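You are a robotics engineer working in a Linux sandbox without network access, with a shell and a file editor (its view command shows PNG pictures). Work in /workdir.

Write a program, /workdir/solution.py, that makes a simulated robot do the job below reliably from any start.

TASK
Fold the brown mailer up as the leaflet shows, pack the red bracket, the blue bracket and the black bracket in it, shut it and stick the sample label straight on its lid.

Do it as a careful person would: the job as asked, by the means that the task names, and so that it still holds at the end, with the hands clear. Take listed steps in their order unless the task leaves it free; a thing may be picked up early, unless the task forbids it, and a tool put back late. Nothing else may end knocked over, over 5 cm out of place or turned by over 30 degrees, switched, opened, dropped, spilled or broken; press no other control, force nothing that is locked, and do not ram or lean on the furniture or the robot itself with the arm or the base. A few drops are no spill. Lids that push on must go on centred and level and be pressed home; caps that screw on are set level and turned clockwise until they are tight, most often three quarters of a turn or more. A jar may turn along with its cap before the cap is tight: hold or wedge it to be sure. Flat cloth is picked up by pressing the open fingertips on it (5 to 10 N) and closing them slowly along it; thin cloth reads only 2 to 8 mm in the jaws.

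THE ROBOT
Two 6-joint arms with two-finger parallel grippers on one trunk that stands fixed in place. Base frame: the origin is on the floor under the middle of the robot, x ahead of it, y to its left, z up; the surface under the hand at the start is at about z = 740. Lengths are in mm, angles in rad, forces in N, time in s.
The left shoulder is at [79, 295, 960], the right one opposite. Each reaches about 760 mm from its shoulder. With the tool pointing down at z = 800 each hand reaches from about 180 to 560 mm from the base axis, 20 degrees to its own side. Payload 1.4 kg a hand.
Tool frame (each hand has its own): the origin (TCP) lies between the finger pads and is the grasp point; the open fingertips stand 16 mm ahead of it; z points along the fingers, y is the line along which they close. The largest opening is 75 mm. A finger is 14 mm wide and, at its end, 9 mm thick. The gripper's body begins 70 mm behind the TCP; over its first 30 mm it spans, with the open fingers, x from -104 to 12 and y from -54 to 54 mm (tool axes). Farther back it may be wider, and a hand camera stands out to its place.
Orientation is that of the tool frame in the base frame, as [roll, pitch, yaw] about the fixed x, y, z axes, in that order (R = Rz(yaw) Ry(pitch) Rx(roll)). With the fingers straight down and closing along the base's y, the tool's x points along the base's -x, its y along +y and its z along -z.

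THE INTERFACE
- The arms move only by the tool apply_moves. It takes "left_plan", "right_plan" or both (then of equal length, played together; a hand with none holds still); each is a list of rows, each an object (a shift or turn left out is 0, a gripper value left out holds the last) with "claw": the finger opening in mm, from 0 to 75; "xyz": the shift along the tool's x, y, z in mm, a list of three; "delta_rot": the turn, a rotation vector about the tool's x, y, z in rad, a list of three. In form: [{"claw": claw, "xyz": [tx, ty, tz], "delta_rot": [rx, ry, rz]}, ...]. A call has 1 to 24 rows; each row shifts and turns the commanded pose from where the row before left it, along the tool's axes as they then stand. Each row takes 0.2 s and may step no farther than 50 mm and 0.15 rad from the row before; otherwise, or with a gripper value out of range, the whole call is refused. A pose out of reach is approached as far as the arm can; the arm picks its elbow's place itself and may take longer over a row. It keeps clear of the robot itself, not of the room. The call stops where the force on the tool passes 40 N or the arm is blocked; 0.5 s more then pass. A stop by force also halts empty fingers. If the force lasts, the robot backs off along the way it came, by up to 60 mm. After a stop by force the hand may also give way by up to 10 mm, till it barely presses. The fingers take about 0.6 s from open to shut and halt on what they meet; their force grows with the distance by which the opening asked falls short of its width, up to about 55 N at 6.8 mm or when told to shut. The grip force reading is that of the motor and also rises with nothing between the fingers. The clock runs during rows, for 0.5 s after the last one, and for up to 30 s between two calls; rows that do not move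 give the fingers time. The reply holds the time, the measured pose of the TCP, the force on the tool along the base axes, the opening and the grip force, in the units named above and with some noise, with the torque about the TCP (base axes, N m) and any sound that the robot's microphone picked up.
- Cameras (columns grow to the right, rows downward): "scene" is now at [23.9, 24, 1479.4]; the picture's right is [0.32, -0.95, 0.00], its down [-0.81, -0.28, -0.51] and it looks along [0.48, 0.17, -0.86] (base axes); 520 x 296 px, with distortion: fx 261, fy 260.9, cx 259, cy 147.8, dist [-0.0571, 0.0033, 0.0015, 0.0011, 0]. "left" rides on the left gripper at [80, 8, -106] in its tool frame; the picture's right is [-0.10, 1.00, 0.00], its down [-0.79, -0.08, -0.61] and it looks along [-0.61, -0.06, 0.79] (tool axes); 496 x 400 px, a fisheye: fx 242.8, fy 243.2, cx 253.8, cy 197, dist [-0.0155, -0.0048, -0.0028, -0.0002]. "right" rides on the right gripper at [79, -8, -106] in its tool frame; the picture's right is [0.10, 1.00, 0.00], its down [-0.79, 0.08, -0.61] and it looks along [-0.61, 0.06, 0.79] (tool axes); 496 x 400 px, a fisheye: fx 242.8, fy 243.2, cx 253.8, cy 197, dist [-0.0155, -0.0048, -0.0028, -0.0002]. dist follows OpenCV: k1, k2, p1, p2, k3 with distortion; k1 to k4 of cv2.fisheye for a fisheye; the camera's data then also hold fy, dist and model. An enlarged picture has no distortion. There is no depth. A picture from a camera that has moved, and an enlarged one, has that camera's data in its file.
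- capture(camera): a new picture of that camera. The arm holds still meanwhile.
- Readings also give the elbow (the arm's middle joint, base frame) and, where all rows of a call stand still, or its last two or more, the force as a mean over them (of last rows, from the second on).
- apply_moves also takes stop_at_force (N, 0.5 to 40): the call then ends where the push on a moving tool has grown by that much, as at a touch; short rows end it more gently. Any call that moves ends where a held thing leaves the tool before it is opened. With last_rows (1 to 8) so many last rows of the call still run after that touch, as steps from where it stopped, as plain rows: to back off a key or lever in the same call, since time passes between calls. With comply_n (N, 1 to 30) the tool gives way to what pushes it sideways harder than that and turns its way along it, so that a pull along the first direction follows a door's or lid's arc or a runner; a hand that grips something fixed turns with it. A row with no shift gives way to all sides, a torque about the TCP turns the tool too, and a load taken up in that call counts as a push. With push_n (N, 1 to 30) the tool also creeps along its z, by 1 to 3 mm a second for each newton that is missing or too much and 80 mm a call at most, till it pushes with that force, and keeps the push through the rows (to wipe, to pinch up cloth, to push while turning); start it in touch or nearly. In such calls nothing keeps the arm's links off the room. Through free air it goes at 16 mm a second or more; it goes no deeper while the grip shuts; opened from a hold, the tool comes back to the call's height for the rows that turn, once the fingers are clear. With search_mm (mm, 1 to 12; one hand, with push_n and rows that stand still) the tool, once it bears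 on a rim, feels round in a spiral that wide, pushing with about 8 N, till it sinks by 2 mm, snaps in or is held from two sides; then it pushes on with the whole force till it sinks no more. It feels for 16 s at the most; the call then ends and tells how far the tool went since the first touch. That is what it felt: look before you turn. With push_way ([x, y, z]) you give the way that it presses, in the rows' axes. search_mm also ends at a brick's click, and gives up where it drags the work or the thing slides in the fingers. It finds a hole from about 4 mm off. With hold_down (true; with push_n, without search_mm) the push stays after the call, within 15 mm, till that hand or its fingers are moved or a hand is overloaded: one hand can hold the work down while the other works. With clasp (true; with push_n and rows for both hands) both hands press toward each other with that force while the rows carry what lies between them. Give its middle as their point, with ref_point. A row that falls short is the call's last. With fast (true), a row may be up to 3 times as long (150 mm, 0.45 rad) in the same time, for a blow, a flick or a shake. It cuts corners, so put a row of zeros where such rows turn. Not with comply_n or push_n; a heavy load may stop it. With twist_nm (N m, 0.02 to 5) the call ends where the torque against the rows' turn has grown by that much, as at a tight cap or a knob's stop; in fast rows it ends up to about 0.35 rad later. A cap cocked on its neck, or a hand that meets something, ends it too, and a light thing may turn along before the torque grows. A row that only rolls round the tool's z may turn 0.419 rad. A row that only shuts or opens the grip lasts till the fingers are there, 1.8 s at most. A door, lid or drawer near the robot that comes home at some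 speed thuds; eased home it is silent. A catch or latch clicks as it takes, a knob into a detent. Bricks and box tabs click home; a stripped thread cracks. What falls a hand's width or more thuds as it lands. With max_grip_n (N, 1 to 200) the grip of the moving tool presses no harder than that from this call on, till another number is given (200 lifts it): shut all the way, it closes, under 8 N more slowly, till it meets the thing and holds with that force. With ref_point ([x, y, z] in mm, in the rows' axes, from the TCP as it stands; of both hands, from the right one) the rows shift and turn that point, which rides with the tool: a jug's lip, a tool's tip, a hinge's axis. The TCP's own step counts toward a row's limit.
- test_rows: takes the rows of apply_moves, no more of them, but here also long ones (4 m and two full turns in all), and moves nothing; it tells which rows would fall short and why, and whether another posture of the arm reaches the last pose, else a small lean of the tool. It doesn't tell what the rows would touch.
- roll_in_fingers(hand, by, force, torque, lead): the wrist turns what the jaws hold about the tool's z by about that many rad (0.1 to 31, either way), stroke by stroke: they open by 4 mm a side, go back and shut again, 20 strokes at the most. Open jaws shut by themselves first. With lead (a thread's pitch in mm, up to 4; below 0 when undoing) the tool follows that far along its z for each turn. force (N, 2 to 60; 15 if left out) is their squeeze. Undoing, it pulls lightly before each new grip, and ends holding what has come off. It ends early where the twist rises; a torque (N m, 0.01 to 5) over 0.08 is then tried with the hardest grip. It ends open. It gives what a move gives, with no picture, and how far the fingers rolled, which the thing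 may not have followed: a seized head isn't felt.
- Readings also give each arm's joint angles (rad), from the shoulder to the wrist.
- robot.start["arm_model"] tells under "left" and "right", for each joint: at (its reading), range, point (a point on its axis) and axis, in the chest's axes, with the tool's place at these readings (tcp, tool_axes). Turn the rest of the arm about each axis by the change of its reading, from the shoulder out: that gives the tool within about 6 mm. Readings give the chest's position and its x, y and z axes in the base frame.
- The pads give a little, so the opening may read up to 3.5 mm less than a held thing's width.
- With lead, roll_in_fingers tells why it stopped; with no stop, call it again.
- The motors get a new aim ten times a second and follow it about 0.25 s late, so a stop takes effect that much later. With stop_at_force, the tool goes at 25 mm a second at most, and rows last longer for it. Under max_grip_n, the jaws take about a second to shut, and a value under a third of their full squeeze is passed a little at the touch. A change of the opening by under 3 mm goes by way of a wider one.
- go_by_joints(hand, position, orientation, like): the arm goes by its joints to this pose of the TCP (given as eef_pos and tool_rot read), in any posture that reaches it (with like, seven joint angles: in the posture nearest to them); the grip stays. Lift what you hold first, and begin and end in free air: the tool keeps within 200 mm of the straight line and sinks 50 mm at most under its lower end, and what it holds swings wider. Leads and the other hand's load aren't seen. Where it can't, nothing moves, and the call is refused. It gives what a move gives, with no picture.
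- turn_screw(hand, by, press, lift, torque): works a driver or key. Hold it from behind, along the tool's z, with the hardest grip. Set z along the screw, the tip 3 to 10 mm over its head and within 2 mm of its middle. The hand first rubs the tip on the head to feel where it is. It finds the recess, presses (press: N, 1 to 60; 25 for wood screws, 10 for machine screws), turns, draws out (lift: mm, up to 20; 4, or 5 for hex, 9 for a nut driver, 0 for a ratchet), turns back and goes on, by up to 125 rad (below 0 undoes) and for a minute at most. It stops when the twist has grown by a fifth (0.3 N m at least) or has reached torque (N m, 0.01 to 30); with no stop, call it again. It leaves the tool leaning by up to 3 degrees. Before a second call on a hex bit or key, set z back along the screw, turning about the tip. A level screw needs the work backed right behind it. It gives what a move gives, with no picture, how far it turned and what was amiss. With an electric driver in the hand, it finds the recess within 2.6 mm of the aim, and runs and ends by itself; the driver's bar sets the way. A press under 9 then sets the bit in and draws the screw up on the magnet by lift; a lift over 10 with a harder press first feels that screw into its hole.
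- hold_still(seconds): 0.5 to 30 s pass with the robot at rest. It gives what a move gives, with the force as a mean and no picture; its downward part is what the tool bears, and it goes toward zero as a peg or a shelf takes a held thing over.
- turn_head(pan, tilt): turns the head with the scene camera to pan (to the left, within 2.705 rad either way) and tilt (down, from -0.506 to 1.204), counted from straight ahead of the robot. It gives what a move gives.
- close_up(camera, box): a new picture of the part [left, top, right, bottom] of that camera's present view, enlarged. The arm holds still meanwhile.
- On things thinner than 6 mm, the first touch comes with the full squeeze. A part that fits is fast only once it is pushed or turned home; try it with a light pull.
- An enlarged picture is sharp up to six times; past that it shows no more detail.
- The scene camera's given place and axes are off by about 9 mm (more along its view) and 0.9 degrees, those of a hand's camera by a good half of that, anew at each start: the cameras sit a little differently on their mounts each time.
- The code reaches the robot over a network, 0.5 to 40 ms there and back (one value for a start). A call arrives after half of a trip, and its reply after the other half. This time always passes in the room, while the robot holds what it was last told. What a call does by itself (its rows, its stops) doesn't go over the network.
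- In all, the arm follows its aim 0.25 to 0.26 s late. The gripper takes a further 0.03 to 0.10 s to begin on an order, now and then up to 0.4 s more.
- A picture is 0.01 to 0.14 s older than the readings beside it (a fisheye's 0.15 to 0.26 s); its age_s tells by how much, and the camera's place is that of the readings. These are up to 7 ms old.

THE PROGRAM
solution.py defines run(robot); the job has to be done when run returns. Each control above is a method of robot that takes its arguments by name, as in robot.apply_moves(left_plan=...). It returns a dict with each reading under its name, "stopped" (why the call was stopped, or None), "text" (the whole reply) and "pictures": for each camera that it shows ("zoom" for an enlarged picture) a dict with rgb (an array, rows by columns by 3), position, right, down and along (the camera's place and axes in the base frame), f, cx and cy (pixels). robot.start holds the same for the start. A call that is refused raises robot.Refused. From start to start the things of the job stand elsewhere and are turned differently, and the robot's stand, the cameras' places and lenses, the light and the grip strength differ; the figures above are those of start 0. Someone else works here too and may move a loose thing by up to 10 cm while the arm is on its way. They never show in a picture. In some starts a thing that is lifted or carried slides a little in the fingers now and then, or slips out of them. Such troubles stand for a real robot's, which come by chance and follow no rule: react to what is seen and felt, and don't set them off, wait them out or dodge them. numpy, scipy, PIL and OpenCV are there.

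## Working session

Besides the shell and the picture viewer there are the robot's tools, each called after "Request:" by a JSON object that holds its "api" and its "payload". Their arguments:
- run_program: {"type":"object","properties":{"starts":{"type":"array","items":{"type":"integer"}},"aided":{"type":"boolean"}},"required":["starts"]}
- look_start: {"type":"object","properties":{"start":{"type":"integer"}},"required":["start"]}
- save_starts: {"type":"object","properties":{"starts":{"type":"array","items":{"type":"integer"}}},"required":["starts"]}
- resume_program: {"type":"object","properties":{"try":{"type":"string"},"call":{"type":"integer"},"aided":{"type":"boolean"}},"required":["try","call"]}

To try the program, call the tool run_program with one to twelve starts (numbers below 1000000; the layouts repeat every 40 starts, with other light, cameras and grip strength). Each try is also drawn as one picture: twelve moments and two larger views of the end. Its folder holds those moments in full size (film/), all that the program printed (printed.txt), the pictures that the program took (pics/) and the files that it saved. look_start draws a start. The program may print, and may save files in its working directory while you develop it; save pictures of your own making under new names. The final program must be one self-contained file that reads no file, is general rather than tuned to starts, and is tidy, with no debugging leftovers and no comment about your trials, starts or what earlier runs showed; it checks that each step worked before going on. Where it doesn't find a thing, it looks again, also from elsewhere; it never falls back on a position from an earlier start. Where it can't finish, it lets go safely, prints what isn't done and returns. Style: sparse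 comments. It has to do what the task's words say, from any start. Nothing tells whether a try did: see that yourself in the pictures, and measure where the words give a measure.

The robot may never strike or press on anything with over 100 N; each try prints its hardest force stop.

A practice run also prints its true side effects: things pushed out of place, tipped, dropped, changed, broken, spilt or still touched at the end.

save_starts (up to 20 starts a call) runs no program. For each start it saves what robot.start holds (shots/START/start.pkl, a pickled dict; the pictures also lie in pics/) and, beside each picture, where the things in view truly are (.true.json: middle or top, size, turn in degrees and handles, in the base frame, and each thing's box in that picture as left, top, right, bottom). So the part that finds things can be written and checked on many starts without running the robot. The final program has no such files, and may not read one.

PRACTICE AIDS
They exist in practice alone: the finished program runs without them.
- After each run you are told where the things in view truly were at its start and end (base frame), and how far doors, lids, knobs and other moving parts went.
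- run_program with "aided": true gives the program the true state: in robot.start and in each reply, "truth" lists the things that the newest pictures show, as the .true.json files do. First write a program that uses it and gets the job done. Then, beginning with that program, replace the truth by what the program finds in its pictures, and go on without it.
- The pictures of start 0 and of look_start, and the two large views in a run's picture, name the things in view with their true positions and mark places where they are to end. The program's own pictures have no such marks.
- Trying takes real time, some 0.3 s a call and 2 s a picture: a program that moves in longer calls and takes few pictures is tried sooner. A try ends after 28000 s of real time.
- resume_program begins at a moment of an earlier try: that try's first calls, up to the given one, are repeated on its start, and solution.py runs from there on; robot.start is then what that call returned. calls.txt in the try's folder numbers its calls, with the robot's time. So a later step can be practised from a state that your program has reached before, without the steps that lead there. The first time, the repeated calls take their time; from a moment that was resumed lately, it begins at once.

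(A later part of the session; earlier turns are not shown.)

```bash
cd /workdir && cat src/c_box.py src/f_plan.py
```

```text
# ---------------------------------------------------------------- the mailer

CARD = 3.0
MID = CARD / 2
WALL_X, WALL_Y, EAR_X, WING_X = 93.4, 56.6, 90.2, 82.6
TOP_X, INNER_X, END_X = 151.4, 158.2, 213.8
LID_Y, TUCK_Y, END_Y = 114.5, 224.6, 277.0
SIDES = {"left": -1, "right": 1}


def both(half):
    return np.array(half + [(-x, y) for x, y in half[::-1] if x], float)


class Panel:
    """One stiff piece of the blank. Its frame sits on its crease, with x pointing across it and z inward."""

    def __init__(self, parent, origin, bearing, outline):
        self.parent = parent
        self.seat = flat(*origin, rad(bearing), MID)
        outline = np.array(outline, float)
        area = np.sum(outline[:, 0] * np.roll(outline[:, 1], -1) - outline[:, 1] * np.roll(outline[:, 0], -1))
        outline = outline if area > 0 else outline[::-1]
        self.outline = at(inv(self.seat), np.c_[outline, np.full(len(outline), MID)])
        self.length = self.outline[:, 0].max()
        corners = self.outline[:, :2].astype(np.float32)
        grid = np.mgrid[8:self.length:14, -98:99:14].reshape(2, -1).T
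        inside = [p for p in grid if cv2.pointPolygonTest(corners, tuple(map(float, p)), True) > 3]
        rim = [a + (b - a) * s for a, b in zip(corners, np.roll(corners, -1, 0))
               for s in np.arange(0, 1, 1 / np.ceil(np.linalg.norm(b - a) / 8))]
        self.points = np.pad(np.array(rim + inside), ((0, 0), (0, 1)))


def cut_panels():
    notch = [(0, -103.3), (5.5, -104.8), (9.5, -108.8), (11, -114.3)]
    ear = vec((90.2, 60), (138, 60), (142, 64), (142, 96.8), (117.5, 110.8), (90.2, 112.5))
    wing = vec((82.6, 117.7), (92.3, 119.2), (102.6, 125.6), (114.7, 138.7), (130.8, 164.3), (130.8, 201.2),
               (82.6, 217.6))
    tuck = [(77.1, TUCK_Y), (77.1, 253), (76.1, 260.7), (72.2, 268.4), (64.7, 274.5), (54.5, END_Y)]
    inner = [(53.9, INNER_X), (50.8, END_X), (41, END_X), (39.5, 216.5), (20, 216.5), (18.5, END_X)]
    panels = {
        "base": Panel(None, (0, 0), 0, both([(WALL_X, -WALL_Y), (WALL_X, WALL_Y)])),
        "front": Panel("base", (0, -WALL_Y), -90, both(notch + [(EAR_X, -114.3), (EAR_X, -WALL_Y)])),
        "back": Panel("base", (0, WALL_Y), 90, both([(EAR_X, WALL_Y), (EAR_X, LID_Y)])),
        "lid": Panel("back", (0, LID_Y), 90, both([(WING_X, LID_Y), (WING_X, TUCK_Y)])),
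        "tuck": Panel("lid", (0, TUCK_Y), 90, both(tuck))}
    for side, s in SIDES.items():
        bearing = 90 - 90 * s
        for name, parent, x, half in (("outer", "base", WALL_X, [(58.2, WALL_X), (58.2, TOP_X)]),
                                      ("top", side + " outer", TOP_X, [(53.9, TOP_X), (53.9, INNER_X)]),
                                      ("inner", side + " top", INNER_X, inner)):
            panels[side + " " + name] = Panel(parent, (s * x, 0), bearing, both(half)[:, ::-1] * (s, 1))
        panels[side + " front ear"] = Panel("front", (s * EAR_X, -80), bearing, ear * (s, -1))
        panels[side + " back ear"] = Panel("back", (s * EAR_X, 80), bearing, ear * (s, 1))
        panels[side + " wing"] = Panel("lid", (s * WING_X, 182), bearing, wing * (s, 1))
    return panels


PANELS = cut_panels()


def chain(name):
    """A panel and all that hang on it."""
    names = [name]
    for child, panel in PANELS.items():
        if panel.parent in names:
            names.append(child)
    return names


def folded(degrees):
    return frame(rot(-Y * rad(degrees)))


class Box:
    """Where the mailer's base lies and how far each crease is folded, in degrees."""

    def __init__(self, pose, angles=None):
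        self.pose = pose
        self.angles = dict(dict.fromkeys(list(PANELS)[1:], 0.0), **(angles or {}))
        self.frames = {}

    def crease(self, name):
        """The panel's frame as it would be with its crease flat."""
        panel = PANELS[name]
        if panel.parent is None:
            return self.pose @ panel.seat
        return self.frame(panel.parent) @ inv(PANELS[panel.parent].seat) @ panel.seat

    def frame(self, name):
        if name not in self.frames:
            self.frames[name] = self.crease(name) @ folded(self.angles.get(name, 0))
        return self.frames[name]

    def bent(self, angles):
        return Box(self.pose, dict(self.angles, **angles))

    def moved(self, pose):
        return Box(pose, self.angles)

    def cloud(self, names=PANELS, but=()):
        return np.concatenate([at(self.frame(name), PANELS[name].points) for name in names if name not in but])

    def raised(self, but=()):
        points = self.cloud(but=but)
        return points[points[:, 2] > TABLE + 12]


# ---------------------------------------------------------------- the hand's bulk

class Block:
    """A convex piece of the hand, from its rectangular sections (z, x from, x to, y from, y to)."""

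    def __init__(self, *sections):
        corners = vec(*[(x, y, z) for z, x0, x1, y0, y1 in sections for x in (x0, x1) for y in (y0, y1)])
        self.corners = corners
        self.faces = np.unique(ConvexHull(corners).equations.round(5), axis=0).astype(np.float32)
        edges = [(k, k ^ bit) for k in range(len(corners)) for bit in (1, 2)] + list(enumerate(range(4, len(corners))))
        points = np.concatenate([np.linspace(corners[a], corners[b], 2 + int(np.ptp(corners[[a, b]], axis=0).max() / 38))
                                 for a, b in edges])
        self.points = points[np.unique((points / 13).round(), axis=0, return_index=True)[1]]

    def distance(self, points):
        return (self.faces[:, :3] @ points.swapaxes(-1, -2) + self.faces[:, 3:]).max(-2)


FINGER = [Block((16, -6, 8, 0, 9), (0, -22, 8, 0, 10), (-32, -56, 8, 0, 17)),
          Block((-32, -56, 8, 0, 17), (-50, -90, 8, 0, 26), (-66, -90, 8, 0, 28))]
BODY = [Block((-58, -92, 10, -44, 44), (-70, -104, 12, -54, 54), (-126, -102, 11, -56, 56)),
        Block((-96, 0, 100, -28, 28), (-140, 0, 108, -28, 28)),
        Block((-120, -80, -8, -36, 36), (-205, -84, -4, -40, 40))]

# Balls (x, y, z, radius) that stand for the hand, the two wrist links and the forearm.
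BALLS = [vec(*b) for b in (
    [(-6, -3, -77, 19), (-66, 6, -68, 11), (-98, -35, -100, 8), (-100, 35, -98, 6), (-50, -35, -97, 9),
     (-44, 39, -99, 9), (-18, -54, -113, 6), (-12, 35, -97, 8), (-44, 4, -146, 34), (91, 0, -124, 10), (39, 2, -124, 4)],
    [(-2, 0, 2, 38), (66, 0, -9, 39)],
    [(0, -28, 13, 35), (2, 31, 12, 33), (68, 0, 83, 37), (-29, 0, 37, 9)],
    [(-53, 0, 0, 32), (-121, 0, 0, 29)])]
RADII = np.concatenate(BALLS)[:, 3]
LINKS = slice(len(BALLS[0]), None)
NOTHING = np.zeros((0, 3))


def spread(poses, points):
    """Where points of the tool are at each of a stack of poses."""
    return points @ poses[..., :3, :3].swapaxes(-1, -2) + poses[..., None, :3, 3]


def hand_points(claw):
    finger = np.concatenate([b.points for b in FINGER]) + Y * claw / 2
    return np.concatenate([finger, finger * (1, -1, 1)] + [b.points for b in BODY])


def balls(arm, poses):
    q = arm.ik(poses)
    bearing, pitch, fore = -arm.side * q[..., 0], q[..., 1:4].sum(-1), q[..., 1:3].sum(-1) - CROOK
    out = np.stack([np.cos(bearing), np.sin(bearing), 0 * bearing], -1)
    pivot = np.cross(Z, out)
    link = np.sin(pitch)[..., None] * out + np.cos(pitch)[..., None] * Z
    along = np.sin(fore)[..., None] * out + np.cos(fore)[..., None] * Z
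    swing = np.cross(link, pivot)
    x, y, z, p = np.moveaxis(poses[..., :3, :], -1, 0)
    wrist = p + WRIST[0] * x + WRIST[2] * z
    frames = [(p, x, y, z), (wrist, swing, np.cross(z, swing), z),
              (wrist - 74 * link, swing, pivot, link), (wrist - 74 * link, along, pivot, np.cross(along, pivot))]
    return np.concatenate([o[..., None, :] + b[:, :3] @ np.stack(axes, -2) for b, (o, *axes) in zip(BALLS, frames)], -2)


def posture(arm):
    """An arm's balls where it is and where it is told to be."""
    return balls(arm, np.array([arm.pose, arm.truly(arm.ik(arm.command))]))


def apart(a, b):
    """The least gap between each of the arm postures a and all of the postures b."""
    b = b[np.isfinite(b).all((1, 2))]
    b, radii = b.reshape(-1, 3), np.tile(RADII, len(b))
    squares = (a * a).sum(-1)[..., None] + (b * b).sum(-1) - 2 * a @ b.T
    return ((np.sqrt(np.maximum(squares, 0)) - radii).min(-1, initial=999) - RADII).min(-1)


def gaps(poses, claw, cloud):
    """How far the fingers, and the rest of the hand, stay from a cloud at each of the poses."""
    found = np.full((2, len(poses)), 99.0)
    for first in range(0, len(poses) if len(cloud) else 0, 64):
        some = poses[first:first + 64]
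        points = ((cloud - some[:, None, :3, 3]) @ some[:, :3, :3]).astype(np.float32)
        found[1, first:first + 64] = np.min([b.distance(points).min(-1) for b in BODY], 0)
        points[..., 1] = np.abs(points[..., 1]) - claw / 2
        found[0, first:first + 64] = np.min([b.distance(points).min(-1) for b in FINGER], 0)
    return found


# ---------------------------------------------------------------- what stands about

class Bench:
    """The bench's front edge, and blocks (pose of the middle, half sizes) around all that must not be touched."""

    def __init__(self):
        self.front = 0.0
        self.blocks = {}

    def put(self, name, pose, xs, ys, zs):
        limits = vec(xs, ys, zs)
        self.blocks[name] = pose @ frame(p=limits.mean(1)), np.ptp(limits, axis=1) / 2

    def solids(self, *names):
        return [at(pose, half * vec(*product((-1, 1), repeat=3))) for name, (pose, half) in self.blocks.items()
                if name in names]

    def distance(self, points, radii=0.0, but=()):
        """The least gap to the blocks for each of a stack of point sets."""
        least = np.full(len(points), 99.0)
        middles = points[:, ::7].mean(1)
        for name, (pose, half) in self.blocks.items():
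            if name not in but:
                near = np.linalg.norm(np.maximum(np.abs(at(inv(pose), middles)) - half, 0), axis=1) < 360
                beyond = np.abs(at(inv(pose), points[near])) - half
                found = np.linalg.norm(np.maximum(beyond, 0), axis=-1) + np.minimum(beyond.max(-1), 0)
                least[near] = np.minimum(least[near], (found - radii).min(1))
        return least


def trunk_gap(points):
    x, y, z = np.moveaxis(points, -1, 0)
    stand = np.hypot(np.maximum(x - 156, 0), np.maximum(z - 840, 0))
    return np.minimum(stand, np.hypot(np.maximum(x - 105, 0), np.maximum(np.minimum(np.abs(y) - 240, z - 1000), 0)))


def reach(arm, poses):
    """How far, in mm, each pose is from the limits of the arm's reach."""
    q = arm.solve(poses)
    free = np.minimum(np.minimum(arm.margin(q), 2.5 - q[..., 2]) * 150, 64 * (q[..., 2] - CROOK) ** 2) - 3
    return np.where(free > 0, free, -99)


def leeway(arm, bench, poses, claw, mate=None, but=()):
    """The least room that each pose leaves to the arm's limits, the trunk, the clutter and the other arm."""
    free = reach(arm, poses)
    k = np.flatnonzero(free > 0)
    if len(k):
        b = balls(arm, poses[k])
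        found = [free[k], (trunk_gap(b) - RADII).min(1),
                 bench.distance(spread(poses[k], hand_points(claw)), 4, but),
                 bench.distance(b[:, LINKS], RADII[LINKS] + 4)]
        free[k] = np.min(found + ([] if mate is None else [apart(b, mate) - 22]), 0)
    return free


def elbow_room(poses, claw, cloud, touched):
    """The least room that each pose leaves to the bench top and the mailer. The fingers may meet `touched`."""
    upper = hand_points(claw)
    free = (poses[:, 2, :3] @ upper[upper[:, 2] < -20].T).min(1) + poses[:, 2, 3] - TABLE
    k = np.flatnonzero(free > -5)
    fingers, body = gaps(poses[k], claw, touched)
    free[k] = np.min([free[k], body, np.where(fingers > 0, 99, 12 + 4 * fingers), *gaps(poses[k], claw, cloud)], 0)
    return free


# ---------------------------------------------------------------- choosing among ways to move

class Ways:
    """Ways for a hand to do one thing: each step has a stack of tool poses, one for each way."""

    def __init__(self, hand, cost=0.0, but=()):
        self.hand, self.cost, self.but, self.steps = hand, cost, but, []

    def add(self, poses, claw, cloud=NOTHING, touched=NOTHING, push=0 * Z):
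        self.steps.append((poses, claw, cloud, touched, push))

    def rooms(self, arm, bench, mate, steps):
        free = np.full(len(steps[0][0]), 99.0)
        for poses, claw, *_ in steps:
            k = np.flatnonzero(free > -12)
            free[k] = np.minimum(free[k], leeway(arm, bench, poses[k], claw, mate, self.but))
        for poses, claw, cloud, touched, _ in steps:
            k = np.flatnonzero(free > -12)
            free[k] = np.minimum(free[k], elbow_room(poses[k], claw, cloud, touched))
        return free

    def choose(self, rig, bench, mate=None):
        """The best way's legs. Notes its number and its room."""
        free = self.rooms(rig[self.hand], bench, mate, self.steps)
        self.way = k = np.argmax(np.minimum(free, 8) + np.minimum(free, 24) / 4 - self.cost)
        self.room = free[k]
        return [(poses[k], claw, push) for poses, claw, _, _, push in self.steps]

    def groups(self):
        return [self.steps]

    @cached_property
    def sample(self):
        """Some of the ways that keep clear of the mailer itself."""
        owns = [np.min([elbow_room(*step[:4]) for step in steps], 0) for steps in self.groups()]
        return [np.random.default_rng(0).permutation(np.flatnonzero(own >= min(own.max() - 4, 5)))[:48] for own in owns]

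    def placed(self, rig, bench, shifts, floor):
        """The room of the best way, with the mailer moved by each of the shifts."""
        least = np.full(len(shifts), 99.0)
        for steps, good in zip(self.groups(), self.sample):
            live = np.flatnonzero(least > floor)
            free = np.full((len(live), len(good)), 99.0)
            for check in (lambda poses, _: reach(rig[self.hand], poses),
                          lambda poses, claw: leeway(rig[self.hand], bench, poses, claw, but=self.but)):
                for poses, claw, *_ in steps:
                    n, k = np.nonzero(free > floor)
                    free[n, k] = np.minimum(free[n, k], check(shifts[live[n]] @ poses[good[k]], claw))
            least[live] = np.minimum(least[live], free.max(1))
        return least


class Weave(Ways):
    """A motion whose steps may each be taken in an attitude of its own."""

    def groups(self):
        return [[step] for step in self.steps]

    def choose(self, rig, bench, mate=None):
        arm = rig[self.hand]
        frees = [self.rooms(arm, bench, mate, steps) for steps in self.groups()]
        total, before, trail = np.zeros(1), None, []
        for (poses, *_), free in zip(self.steps, frees):
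            cost = np.maximum(16 - free, 0) ** 2 / 16 + self.cost
            keep = np.argsort(cost)[:260]
            q = np.nan_to_num(arm.ik(poses[keep]), nan=9)
            turning = np.zeros(len(q)) if before is None else ((before[:, None] - q) ** 2 * (4, 2, 2, 2, 2, 1)).sum(-1)
            sums = total[:, None] + 8 * turning
            total, before = sums.min(0) + cost[keep], q
            trail.append((keep, sums.argmin(0)))
        k, picks = total.argmin(), []
        for keep, came in trail[::-1]:
            picks.insert(0, keep[k])
            k = came[k]
        self.room = min(free[k] for free, k in zip(frees, picks))
        return [(poses[k], claw, push) for (poses, claw, _, _, push), k in zip(self.steps, picks)]


PLACES = np.array([flat(x, y, rad(yaw)) for x in range(300, 541, 20) for y in range(-120, 341, 25)
                   for yaw in range(-160, -29, 10)])


def footing(bench, box, shifts):
    """The mailer's room among the clutter, and that of its base on the bench."""
    corners = spread(shifts, at(box.pose, list(product((-WALL_X, WALL_X), (-WALL_Y, WALL_Y), [0]))))
    cloud = box.cloud()
    cloud = cloud[np.unique((cloud / 36).round(), axis=0, return_index=True)[1]]
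    cloud = spread(shifts, cloud)
    return np.min([corners[..., 0].min(1) - bench.front + 20, bench.distance(cloud, 6), trunk_gap(cloud).min(1)], 0)


def rate_places(rig, bench, places, states, needs, floor=0):
    """The least room that a stretch of work leaves if the mailer lies at each of the places."""
    shifts = places @ inv(states[0].pose)
    free = np.full(len(places), 99.0)
    for rate in ([lambda s, b=b: footing(bench, b, s) for b in states]
                 + [lambda s, w=w: w.placed(rig, bench, s, floor) for w in needs]):
        k = np.flatnonzero(free > floor)
        if len(k):
            free[k] = np.minimum(free[k], rate(shifts[k]))
    return free


def slide(bench, box, place):
    """Poses along which the mailer can be slid to a place, and the room lacking on them."""
    middle = frame(p=at(inv(box.pose), box.cloud().mean(0)) * (1, 1, 0))
    start, end = (vec(*(t @ middle)[:2, 3], 200 * (wrap(yaw_of(t) + 1) - 1)) for t in (box.pose, place))
    rng, best = np.random.default_rng(0), (-np.inf,)
    for attempt in range(300):
        vias = [start + (end - start) * s + rng.normal(size=3) * 70 for s in np.sort(rng.random(min(attempt, 1 + attempt % 2)))]
        stations = [start] + vias + [end]
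        line = np.concatenate([[start]] + [np.linspace(a, b, 2 + int(np.linalg.norm(b - a) / 22))[1:]
                                           for a, b in zip(stations, stations[1:])])
        poses = stack(turns(line[:, 2:] / 200 * Z), xyz(line[:, 0], line[:, 1], TABLE)) @ inv(middle)
        free = footing(bench, box, poses @ inv(box.pose))
        steps = np.arange(len(free))
        room = (free - np.min([free[0] + steps - 2, free[-1] + steps[::-1] - 2, 0 * steps + 8], 0)).min()
        best = max(best, (min(room, 0) - len(poses) / 20, poses, room), key=lambda b: b[0])
        if best[2] >= 0 and (attempt == 0 or attempt > 60):
            break
    return best[1:]


# ---------------------------------------------------------------- through free air

def lifted(arm, pose, height):
    """Joints for a posture that high above a pose, drawn in toward the shoulder as far as need be."""
    inward = unit((arm.points[0] - pose[:3, 3]) * (1, 1, 0))
    q = arm.solve(np.array([shifted(pose, Z * height + inward * s) for s in np.arange(0, 200, 10)]))
    q = q[np.argmax(q[:, 2] > 0.7)] if (q[:, 2] > 0.7).any() else arm.q
    return np.clip(q, arm.limits[:, 0] + 0.08, arm.limits[:, 1] - 0.08)


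def route(arm, bench, goal, claw, cloud, mate, but=()):
    """Tool poses along straight joint motions that keep clear of everything, and the room lacking on them."""
    start, end = arm.solve(arm.aim), arm.solve(goal)
    start = start if arm.margin(start) > 0 else arm.q
    if arm.margin(end) < 0:
        raise Failed("a pose is out of the %s arm's reach" % arm.hand)
    rng, rest, best = np.random.default_rng(0), arm.solve(home_pose(arm)), (-np.inf, None)
    heights = [(0, 0), (40, 40), (100, 40), (40, 100), (100, 100), (160, 160), (220, 220)]
    for attempt in range(70):
        up, down = heights[attempt % 7]
        vias = [lifted(arm, arm.aim, up), lifted(arm, goal, down)] if up else []
        if attempt >= 7:
            middle = (start + end) / 2 if attempt % 2 else rest
            via = middle + rng.normal(size=6) * (0.2, 0.25, 0.25, 0.3, 0.35, 0.5) * (attempt > 20)
            vias.insert(len(vias) // 2, np.clip(via, arm.limits[:, 0] + 0.1, arm.limits[:, 1] - 0.1))
        stations = [start] + vias + [end]
        q = np.concatenate([np.linspace(a, b, 2 + int(np.abs((b - a) * (18, 18, 14, 11, 11, 11)).max()))[1:]
                            for a, b in zip(stations, stations[1:])])
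        poses = arm.sweep(q)
        ends = np.minimum(np.arange(len(q)) + 1, np.arange(len(q))[::-1])
        wanted, widest = np.minimum(ends * 6 - 4, 22), max(claw, arm.claw)
        score = (leeway(arm, bench, poses, widest, mate, but) - np.minimum(wanted, 14))[:-1].min(initial=9)
        if score > best[0]:
            links = np.linalg.norm(balls(arm, poses)[:, LINKS, None] - cloud[::4], axis=-1).min(-1, initial=99)
            free = np.min([elbow_room(poses, widest, cloud, NOTHING), elbow_room(poses, claw, cloud, NOTHING),
                           (links - RADII[LINKS]).min(1), spread(poses, hand_points(widest))[..., 2].min(1) - TABLE], 0)
            best = max(best, (min(score, (free - wanted)[:-1].min(initial=9)), q), key=lambda b: b[0])
        if best[0] >= (0 if attempt < 14 else -5):
            break
    return [arm.truly(q) for q in best[1][:-1]] + [goal], best[0]


def home_pose(arm):
    return frame(attitude(180, 0, 22), (310, arm.side * 335, 1050))
```

```bash
cd /workdir && cat src/g_ways.py
```

```text
# ---------------------------------------------------------------- attitudes and contacts

def tipped(axis, degrees):
    return turns(np.multiply.outer(rad(degrees), axis))


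def attitude(camera, toward=0, tilt=0):
    """Fingers down with the camera standing out to one bearing, then pointed toward another (degrees)."""
    return tipped(Z, toward) @ tipped(-Y, tilt) @ tipped(Z, np.subtract(camera, toward) - 180) @ DOWN


def options(*values):
    """Every combination of the values, as one array for each of them."""
    return vec(*product(*values)).T


def attitudes(cameras, towards, tilts):
    return attitude(*vec(*[(c, a, t) for c in cameras for t in tilts for a in (towards if t else [0])]).T)


ATTITUDES = attitudes(range(0, 360, 18), range(0, 360, 20), (0, 12, 23, 33, 43))
STEEPNESS = (1 + ATTITUDES[:, 2, 2]) * 4
LEVEL = np.concatenate([attitudes((a, a + 180), [a], (8, 18, 26, 34, 42)) for a in range(0, 360, 15)])


def xyz(x, y, z):
    return np.stack(np.broadcast_arrays(x, y, z), -1).astype(float)


def tip_at(r, point, tip=TIP):
    """Poses with these attitudes that have a point of the tool at a point."""
    return stack(r, point - (r @ tip[..., None])[..., 0])


def tip_corners(r, claw):
    return vec(*[(x, s * (claw / 2 + y), 16) for x in (-6, 8) for y in (0, 9) for s in (-1, 1)]) @ r.swapaxes(-1, -2)


def touching(r, claw, point, push):
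    """Poses with the fingertips centred on a point as they come up to it along push."""
    tips = tip_corners(r, claw)
    middle = tips.mean(-2)
    return stack(r, point - middle - push * ((tips - middle[..., None, :]) @ push).max(-1)[..., None])


def standing(r, claw, point, push=0 * Z):
    """As touching, but with the fingertips' lowest corner at the point's height."""
    poses = touching(r, claw, point, push)
    poses[..., 2, 3] = point[..., 2] - tip_corners(r, claw)[..., 2].min(-1)
    return poses


def on_edge(r, point, y):
    """Poses with the lower end of a fingertip's edge, at the tool's y, on a point."""
    return tip_at(r, point, xyz(np.where(r[..., 2, 0] > 0.05, -6, np.where(r[..., 2, 0] < -0.05, 8, 1)), y, 16))


def gripping(panel, point, slant=0, flip=1):
    """Poses with the tips closed on a point of a panel's frame, slanted in its plane toward its y."""
    r = tipped(Z, slant) @ np.c_[-Y, Z, -X] @ tipped(Z, 90 - 90 * np.asarray(flip))
    return panel @ tip_at(r, point)


def toward(r, direction):
    """+1 where the tool's y has a part along a direction, else -1."""
    return np.sign(r[..., 1] @ direction)


# ---------------------------------------------------------------- ways to raise the front and back walls

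WALL = LID_Y - WALL_Y
SPRING = 0.58  # the share of a fold that a crease keeps


def prying(box, hand, roll):
    """One finger stands on the base while the other presses on the front wall's edge and rolls up with it."""
    x, slant, camera = options((-55, -28, 28, 55), (-28, -14, 0, 14, 28), (0, 180))
    ways = Ways(hand, np.abs(slant) / 7 + np.abs(x) / 40)
    upright = tipped(Y, slant) @ attitude(camera)

    def pose(angle, claw):
        return box.pose @ on_edge(tipped(-X, angle) @ upright, xyz(x, 21 - WALL_Y, CARD),
                                  toward(upright, Y) * (claw / 2 + 9))

    ways.pose, ways.heel = pose, xyz(1, toward(upright, Y) * 42, 16)
    ways.add(shifted(pose(0, 75), Z * 40), 75)
    for angle, claw in ((0, 75), (roll / 2, 60), (roll, 52)):
        ways.add(pose(angle, claw), claw)
    return ways


def scooping(box, hand, tilt):
    """One finger slips under the raised front wall; the jaws shut and swing it upright."""
    x, slant, camera = options((-68, -48, -28, 28, 48, 68), (-40, -27, -14, 0, 14, 27, 40), (0, 180))
    ways = Ways(hand, np.abs(slant) / 7 + np.abs(x) / 40)
    upright = tipped(Y, slant) @ attitude(camera)
    r, angle = tipped(X, tilt) @ upright, rad(box.angles["front"])
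    low = max(9 * np.sin(rad(tilt)) + 1, WALL * np.sin(angle) - 22)
    y = -WALL_Y - WALL * np.cos(angle) + (WALL * np.sin(angle) - low) * np.tan(rad(tilt))
    for out, up in ((10, 50), (12, 8), (9, 0), (0, 0)):
        ways.add(box.pose @ on_edge(r, xyz(x, y - out, low + up), -toward(upright, Y) * 15), 30)
    for angle in (90 - tilt, 90 - tilt / 2, 90):
        point = xyz(x, -WALL_Y, MID) + (WALL - 16) * vec(0, -np.cos(rad(angle)), np.sin(rad(angle)))
        ways.add(box.pose @ tip_at(tipped(X, 90 - angle) @ upright, point), 0)
    return ways


def pinning(box, hand, spots, claw, folds):
    """The open fingertips press the mailer to the bench, with the hand as far to its own side as may be."""
    s = SIDES[hand]
    poses = np.concatenate([standing(LEVEL, claw, vec(s * x, y, CARD)) for x, y in spots])
    tips = np.abs(spread(poses, xyz(1, (-claw / 2 - 5, claw / 2 + 5), 16))).max(1)
    poses = poses[(tips[:, 0] < max(x for x, _ in spots) + 30) & (tips[:, 1] < 46)]
    aside = (s * spread(poses, hand_points(claw))[..., 0]).min(1)
    poses, aside = poses[aside > -40], aside[aside > -40]
    ways = Ways(hand, (s * poses[:, 0, 3] * 0.3 - np.minimum(aside, 90) * 0.5) / 3)
    cloud = np.concatenate([box.bent(angles).raised() for angles in [{}] + folds])
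    ways.add(box.pose @ backed(poses, 40), claw, cloud)
    ways.add(box.pose @ poses, claw, cloud)
    return ways


def sweeping(box, hand):
    """The closed fingers push the front wall over toward the base."""
    ways, start = Weave(hand, STEEPNESS), box.angles["front"]
    rest, r = box.raised(chain("front")), box.pose[:3, :3] @ ATTITUDES
    for k, angle in enumerate([start] * 3 + [a for a in (70, 90, 110, 125, 137) if a > start + 10] + [147]):
        bent = box.bent({"front": angle})
        push, own = bent.frame("front")[:3, 2], bent.cloud(chain("front"))
        point = at(bent.frame("front"), (43, SIDES[hand] * 22, -MID))
        poses, near = touching(r, 0, point - push * 12 * (k < 2), push), np.linalg.norm(own - point, axis=1) < 35
        ways.add(backed(poses, 50 * (k == 0)), 0, np.r_[rest, own[~near] + push * 4], own[near],
                 push * np.clip(0.5 * k - 1, 0, 2))
    return ways


def carrying(box, hand, name="front"):
    """A grip on a standing wall from above."""
    y, slant, flip = options((-58, -28, 28, 58), (-40, -22, 0, 22, 40), (1, -1))
    ways = Ways(hand, np.abs(slant) / 10 + np.abs(y) / 20)
    poses, rest = gripping(box.frame(name), xyz(38, y, 0), slant, flip), box.cloud(but=[name])
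    ways.add(backed(poses, 45), 26, rest)
    ways.add(poses, 26, rest)
    return ways


def heeled(box, side, angle=15):
    """The blank tilted about its far rear rim, so that the back ear on one side stands off the bench."""
    s = SIDES[side]
    return box.moved(box.pose @ hinge(vec(-s * END_X, 50.8, 0), unit([0.4 * s, 0.92, 0]), -s * rad(angle)))


def heeling(box, side):
    ways = carrying(box, other(side))
    poses = ways.steps[1][0]
    tilted = heeled(box, side)
    poses = tilted.pose @ inv(box.pose) @ poses
    ways.add(poses, 0)
    ways.add(backed(poses, 55), 30)
    ways.cost = ways.cost + SIDES[side] * (inv(box.pose) @ ways.steps[1][0])[:, 0, 3] / 15
    return ways


BACK_FOLD = ((0, 25, 0, 0), (30, 25, 0, 0), (60, 22, 0, 0), (90, 15, 0, 0), (115, 10, 0, 0), (128, 8, 0, 0),
             (135, 5, -10, 3), (142, 2, -22, 8), (148, 0, -32, 13),
             (140, 2, -25, 0), (120, 3, -20, 0), (100, 3, -14, 0), (86, 2, -10, 0), (86, 0, -10, 0))


def pitched(box, back, pitch):
    return box.bent({"back": back}).moved(box.pose @ hinge(vec(0, -WALL_Y, 0), X, rad(pitch)))


def levering(box, side):
    """The flat back ear is the handle by which the back wall is folded against the bench."""
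    s, ear = SIDES[side], side + " back ear"
    slant, = options((18, 25, 32))
    ways = Ways(side, np.abs(slant - 25) / 3)

    def grip(state, angle):
        return gripping(state.bent({ear: angle}).frame(ear), vec(29, 16 * s, 0), slant * s, s)

    first = grip(heeled(box, side), 12) if box.angles["back"] < 30 else grip(box, box.angles[ear])
    ways.add(backed(first, 60), 60)
    ways.add(first, 60)
    for back, pitch, angle, force in BACK_FOLD:
        if back > box.angles["back"] - 5:
            ways.add(grip(pitched(box, back, pitch), angle), 0, push=-Z * force)
    ways.add(backed(ways.steps[-1][0], 50), 24)
    return ways


# ---------------------------------------------------------------- ways to close a side

def tucking(box, side, name, last=143):
    """The closed fingers sweep an ear in, low above the base."""
    ways, start = Weave(side, STEEPNESS), box.angles[name]
    rest, r = box.raised([name]), box.pose[:3, :3] @ ATTITUDES
    for k, angle in enumerate([start] * 3 + [a for a in (30, 60, 90, 115, 132) if a > start + 10] + [last]):
        bent = box.bent({name: angle})
        push, own = unit(bent.frame(name)[:3, 2] * (1, 1, 0)), bent.cloud([name])
        point = at(bent.frame(name), (np.interp(angle, (0, 60), (43, 39)), 0, -MID))
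        point[2] = TABLE + np.interp(angle, (100, 135), (12, 6))
        poses = standing(r, 0, point - push * 8 * (k < 2), push)
        ways.add(backed(poses, 50 * (k == 0)), 0, np.r_[rest, own[own[:, 2] > point[2] + 30] + push * 4], own,
                 push * min(0.3 * k, 1.2) * (k > 1))
    return ways


def flap(side):
    return chain(side + " outer")


def curling(box, side):
    """The closed fingertips walk the side flap's end up and in, which breaks its upper creases."""
    s = SIDES[side]
    lean, = options((15, 24, 33))
    ways, r = Ways(side, lean / 6), tipped(X, lean) @ attitude(-90)
    inward, rest = -s * box.pose[:3, 0], box.raised(flap(side))
    for x, z, force, down in ((225, 22, 0, 0), (223, 0, 0, 3), (213, 0, 4, 3), (211, 16, 4.5, 0), (205, 31, 4.5, 0),
                              (194, 44, 4, 0), (178, 52, 3, 0), (160, 54, 1.5, 0), (142, 48, 1.5, 0),
                              (175, 52, 0, 0), (210, 50, 0, 0), (215, 90, 0, 0)):
        ways.add(box.pose @ tip_at(r, vec(s * x, -10, z), vec(8, -9 * toward(r[0], s * X), 16)), 0,
                 rest if x > 170 else NOTHING, push=inward * force - Z * down)
    return ways


def lifting(box, side):
    """A grip on the inner wall lifts the outer one, which breaks its crease."""
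    s = SIDES[side]
    slant, = options((20, 30, 40))
    ways, inward = Ways(side, np.abs(slant - 28) / 4), -s * box.pose[:3, 0]

    def grip(outer, slope):
        bent = box.bent({side + " outer": outer, side + " top": slope - outer - 3, side + " inner": 3})
        return gripping(bent.frame(side + " inner"), vec(30, -5 * s, 0), -slant * s, s)

    start, slope = box.angles[side + " outer"], np.clip(sum(box.angles[name] for name in flap(side)), 50, 80)
    ways.add(backed(grip(start, slope), 50), 45)
    ways.add(grip(start, slope), 45)
    for outer, slope in ((max(20, start), 64), (max(40, start), 68), (60, 74), (72, 80)):
        ways.add(grip(outer, slope), 0, push=3 * (Z * np.cos(rad(outer)) + inward * np.sin(rad(outer))))
    ways.add(grip(40, 66), 0)
    ways.add(backed(grip(40, 66), 45), 40)
    return ways


# The trailing finger's place (x, z), the opening, the leans outward and forward, the pushes inward and down.
ROLL = ((215, 86, 50, 42, 20, 0, 0), (215, 36, 50, 42, 20, 0, 0), (185, 28, 50, 42, 18, 0, 0),
        (150, 28, 50, 42, 15, 0.5, 0), (130, 33, 50, 42, 15, 0.5, 0), (112, 40, 50, 42, 15, 0.5, 0),
        (96, 44, 50, 42, 18, 0.5, 0), (96, 44, 50, 30, 22, 0.5, 0), (96, 44, 52, 18, 28, 0.5, 1),
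        (96, 44, 54, 6, 30, 0.5, 2), (96, 32, 50, 3, 30, 0.5, 3), (96, 20, 40, 3, 30, 0.5, 2),
        (96, 12, 28, 3, 30, 0.5, 1), (96, 10, 18, 0, 30, 0, 1))
CLICK = ((99, 30, 28, -3, 30, 0, 0), (99, 30, 12, -6, 30, 0, 0), (97, 14, 12, -6, 30, 0, 8))
LEAVE = ((104, 22, 36, 0, 30, 0, 0), (104, 80, 36, 0, 30, 0, 0))


def rolling(box, side):
    """One finger raises the outer wall while the other rolls the inner wall over it."""
    s = SIDES[side]
    extra, = options((0, 5, 10))
    ways = Ways(side, extra / 3)
    for x, z, claw, lean, forward, force, down in ROLL + CLICK + LEAVE:
        r = tipped(X, forward + extra) @ tipped(Y, s * lean) @ attitude(-90)
        y = -np.tan(rad(30)) * max(z - 44, 0) * (x < 200)
        ways.add(box.pose @ tip_at(r, vec(s * x, y, z), vec(8, toward(r[0], s * X) * claw / 2, 16)), claw,
                 push=-s * box.pose[:3, 0] * force - Z * down)
    return ways


# ---------------------------------------------------------------- ways to fold and shut the lid

def lid_attitudes(box, side, slant, swing, flip):
    """Fingers pointing inward along the lid's plane and closing across it."""
    s = SIDES[side]
    r = gripping(np.eye(4), 0 * X, -s * (90 - slant), flip)[:, :3, :3]
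    return box.frame("lid")[:3, :3] @ r @ tipped(X, swing * flip)


def holding(box, side):
    """A pinch on the lid and its flat wing."""
    slant, flip = options((0, 15, 30, 45, 60), (1, -1))
    ways, rest = Ways(side), box.cloud(but=[side + " wing", "lid"])
    poses = tip_at(lid_attitudes(box, side, slant, 0 * slant, flip),
                   at(box.frame("lid"), (38, -SIDES[side] * (WING_X - 12), 0)))
    ways.add(backed(poses, 70), 40, box.cloud())
    ways.add(poses, 40, rest)
    return ways


def bending(box, side, name):
    """A grip on a wing or on the tuck turns it on its crease."""
    s = SIDES[side]
    if name == "tuck":
        spot, slant, flip = options(range(3), (0, 20, 35, 50, 65, 80, 90), (1, -1))
        point, slant, angles = vec((30, 52, 0), (24, 62, 0), (34, 30, 0))[spot.astype(int)] * (1, -s, 1), -s * slant, (30, 55, 75, 95, 75, 55)
    else:
        y, slant, flip = options((-10, 0, 8), (0, 15, 30, 45, 60), (1, -1))
        point, slant, angles = xyz(24, y * s, 0), s * slant, (20, 42, 65, 42)
    ways, rest = Ways(side), box.cloud(but=[name])
    poses = [gripping(box.bent({name: a}).frame(name), point, slant, flip) for a in (box.angles[name], *angles)]
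    ways.add(backed(poses[0], 50), 30, rest)
    ways.add(poses[0], 30, rest)
    for pose in poses[1:]:
        ways.add(pose, 0, rest)
    ways.add(poses[-1], 30, rest)
    ways.add(backed(poses[-1], 50), 30, rest)
    return ways


def folding(box, side):
    """One finger pushes a wing over while the other passes behind the lid; then they pinch it flat."""
    name = side + " wing"
    slant, swing, flip = options((0, 8, 15, 22, 30, 38, 45, 60), (-8, 0, 8), (1, -1))
    ways, r = Ways(side, np.abs(swing) / 5), lid_attitudes(box, side, slant, swing, flip)
    crease, rest = box.crease(name), box.cloud(but=[name, "lid"])
    y = at(inv(crease), at(box.frame("lid"), (55, 0, 0)))[1]
    lead = xyz(1, toward(r, crease[:3, 2]) * 24.5, 16)
    ways.add(backed(tip_at(r, at(crease, (40, y, -4)), lead), 45), 40, box.cloud())
    for x, z, along, across in ((40, -4, 0, 0), (33, 18, 0, 0.5), (18, 34, -1, 1), (0, 38, -2, 0.3),
                                (-20, 38, -3, -0.5), (-42, 38, -2.5, -0.5)):
        ways.add(tip_at(r, at(crease, (x, y, z)), lead), 40, rest, push=crease[:3, :3] @ vec(along, 0, across))
    ways.add(shifted(ways.steps[-1][0], -crease[:3, 2] * 13), 0, rest)
    return ways


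def tipping(box, hand, grips):
    """The hand that pinches the lid folds it forward against the bench, then lets go."""
    ways, hold = Ways(hand), inv(box.frame("lid")) @ grips
    for angle, force in ((box.angles["lid"], 0), (15, 3), (30, 3), (45, 3), (28, 0)):
        lid = box.bent({"lid": angle}).frame("lid")
        ways.add(lid @ hold, 0, push=-Z * force)
    ways.add(shifted(lid @ hold, lid[:3, 2] * 22), 62)
    ways.add(backed(ways.steps[-1][0], 70), 62)
    return ways


def backing(box, hand):
    """The closed fingers stand on the bench as a stop behind the back wall."""
    s = SIDES[hand]
    r = attitudes(range(0, 360, 15), range(0, 360, 15), (25, 35, 45, 52))
    poses = np.concatenate([standing(r, 0, vec(s * x, WALL_Y + 4, 0), -Y) for x in (15, 35, 55)])
    aside = (s * spread(poses, hand_points(0))[..., 0]).min(1)
    poses = poses[aside > 0]
    ways = Ways(hand, np.abs(s * spread(poses, TIP[None])[:, 0, 0] - 25) / 8)
    lid = np.concatenate([box.bent({"lid": a}).cloud(["lid", "tuck"]) for a in (box.angles["lid"], 60)])
    ways.add(box.pose @ shifted(poses, (0, 20, 20)), 0, box.cloud())
    ways.add(box.pose @ poses, 0, np.r_[lid, box.cloud(but=["lid", "tuck", "back", "base"])], box.cloud(["back"]))
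    return ways


def shutting(box, hand):
    """The lower finger steers the tuck in behind the front wall, then the upper one brings the lid down."""
    tilt, lean, swing, camera, x = options((42, 48), (-24, -12, 0, 12, 24), (-24, -12, 0, 12, 24), (0, 180), (-25, 25))
    ways = Ways(hand, (np.abs(lean) + np.abs(swing)) / 10 + SIDES[hand] * x / 12)
    r = box.pose[:3, :3] @ tipped(Z, swing) @ tipped(Y, lean) @ tipped(X, tilt) @ attitude(camera)
    lower, lid, tuck = -toward(r, box.pose[:3, 1]), box.angles["lid"], box.angles["tuck"]
    for a, b, force in ((lid, tuck - 16, 0), (lid, tuck, 0), (40, 66, 1), (50, 82, 2), (57, 94, 3), (66, 96, 3.3),
                        (73, 96, 3.3)):
        bent = box.bent({"lid": a, "tuck": b})
        ways.add(tip_at(r, at(bent.frame("tuck"), xyz(36, -x, -MID)), xyz(1, lower * 21, 16)), 42,
                 bent.raised(chain("lid") + ["front"]), push=bent.frame("tuck")[:3, 2] * force)
    for claw in (32, 22, 12):
        ways.add(tip_at(r, at(box.pose, xyz(x, -57, 64)), xyz(1, lower * claw / 2, 16)), claw, push=-4 * Z)
    ways.add(shifted(ways.steps[-1][0], Z * 30), 12)
    poses = tip_at(r, at(box.pose, xyz(x, -30, 62)))
    for up, force in ((30, 0), (0, 0), (0, 8), (0, 0), (60, 0)):
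        ways.add(shifted(poses, Z * up), 0, push=-Z * force)
    return ways


# ---------------------------------------------------------------- ways to move the brackets and the label

def moving(hand, name, start, ends, cloud):
    """A grip on a bracket's web takes it from one pose to any of the others."""
    camera, tilt, end = options((90, 270), (-33, -24, -12, 0, 12, 24, 33, 44), range(len(ends)))
    ways = Ways(hand, np.abs(tilt) / 12, but=[name])
    ways.ends = ends[end.astype(int)]
    hold = tip_at(attitude(camera, camera + 180, tilt), Z * 14)
    ways.add(backed(start @ hold, 55), 44, cloud)
    ways.add(start @ hold, 44, cloud)
    ways.add(shifted(start @ hold, Z * 60), 8)
    ways.add(shifted(ways.ends @ hold, Z * 70), 8, cloud)
    ways.add(ways.ends @ hold, 26, cloud)
    ways.add(backed(ways.ends @ hold, 75), 26, cloud)
    return ways


def slots(box, x):
    return np.array([box.pose @ flat(x, 0, yaw, CARD + 1) for yaw in (0, np.pi)])


def label_place(box):
    return box.pose @ flat(18, 4, 0, 59)


def labelling(box, hand, label):
    """A pinch on the label's overhang takes it off the feeder and lays it on the lid."""
    slope, slant, flip, turn = options((15, 25, 35), (-75, -55, -35, -18, 0, 18, 35, 55, 75), (1, -1), (0, 180))
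    ways = Ways(hand, np.abs(slope - 25) / 8 + np.abs(slant) / 25 + turn / 90, but=["label"])
    ways.places = label_place(box) @ stack(tipped(Z, turn), 0 * X)

    def grip(slope, up):
        edge = stack(tipped(Z, -90) @ tipped(-Y, slope), xyz(np.sign(slant) * np.minimum(np.abs(slant) / 3, 18), -26, up))
        return gripping(edge, 0 * X, slant, flip)

    pick, lay = label @ grip(slope, 0), ways.places @ grip(slope + 8, 9)
    ways.add(backed(pick, 45), 30, box.cloud())
    ways.add(pick, 30, box.cloud())
    ways.add(shifted(pick, Z * 15 - label[:3, 1] * 10), 0)
    ways.add(shifted(pick, Z * 70 - label[:3, 1] * 30), 0)
    ways.add(shifted(lay, Z * 60), 0)
    ways.add(lay, 0, box.cloud(but=["lid"]))
    for back, up in ((0, 6), (14, 6), (40, 10), (60, 40)):
        ways.add(stack(np.eye(3), Z * up - ways.places[:, :3, 1] * back) @ lay, 14)
    return ways


def dabbing(hand, place, spots, cloud=NOTHING):
    """The closed fingertips press on spots of the label."""
    ways = Ways(hand, (1 + LEVEL[:, 2, 2]) * 8)
    for spot in spots:
        poses = place @ standing(LEVEL, 0, vec(*spot, 0))
        ways.add(shifted(poses, Z * 22), 0, cloud)
        ways.add(poses, 0, cloud)
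    return ways
```

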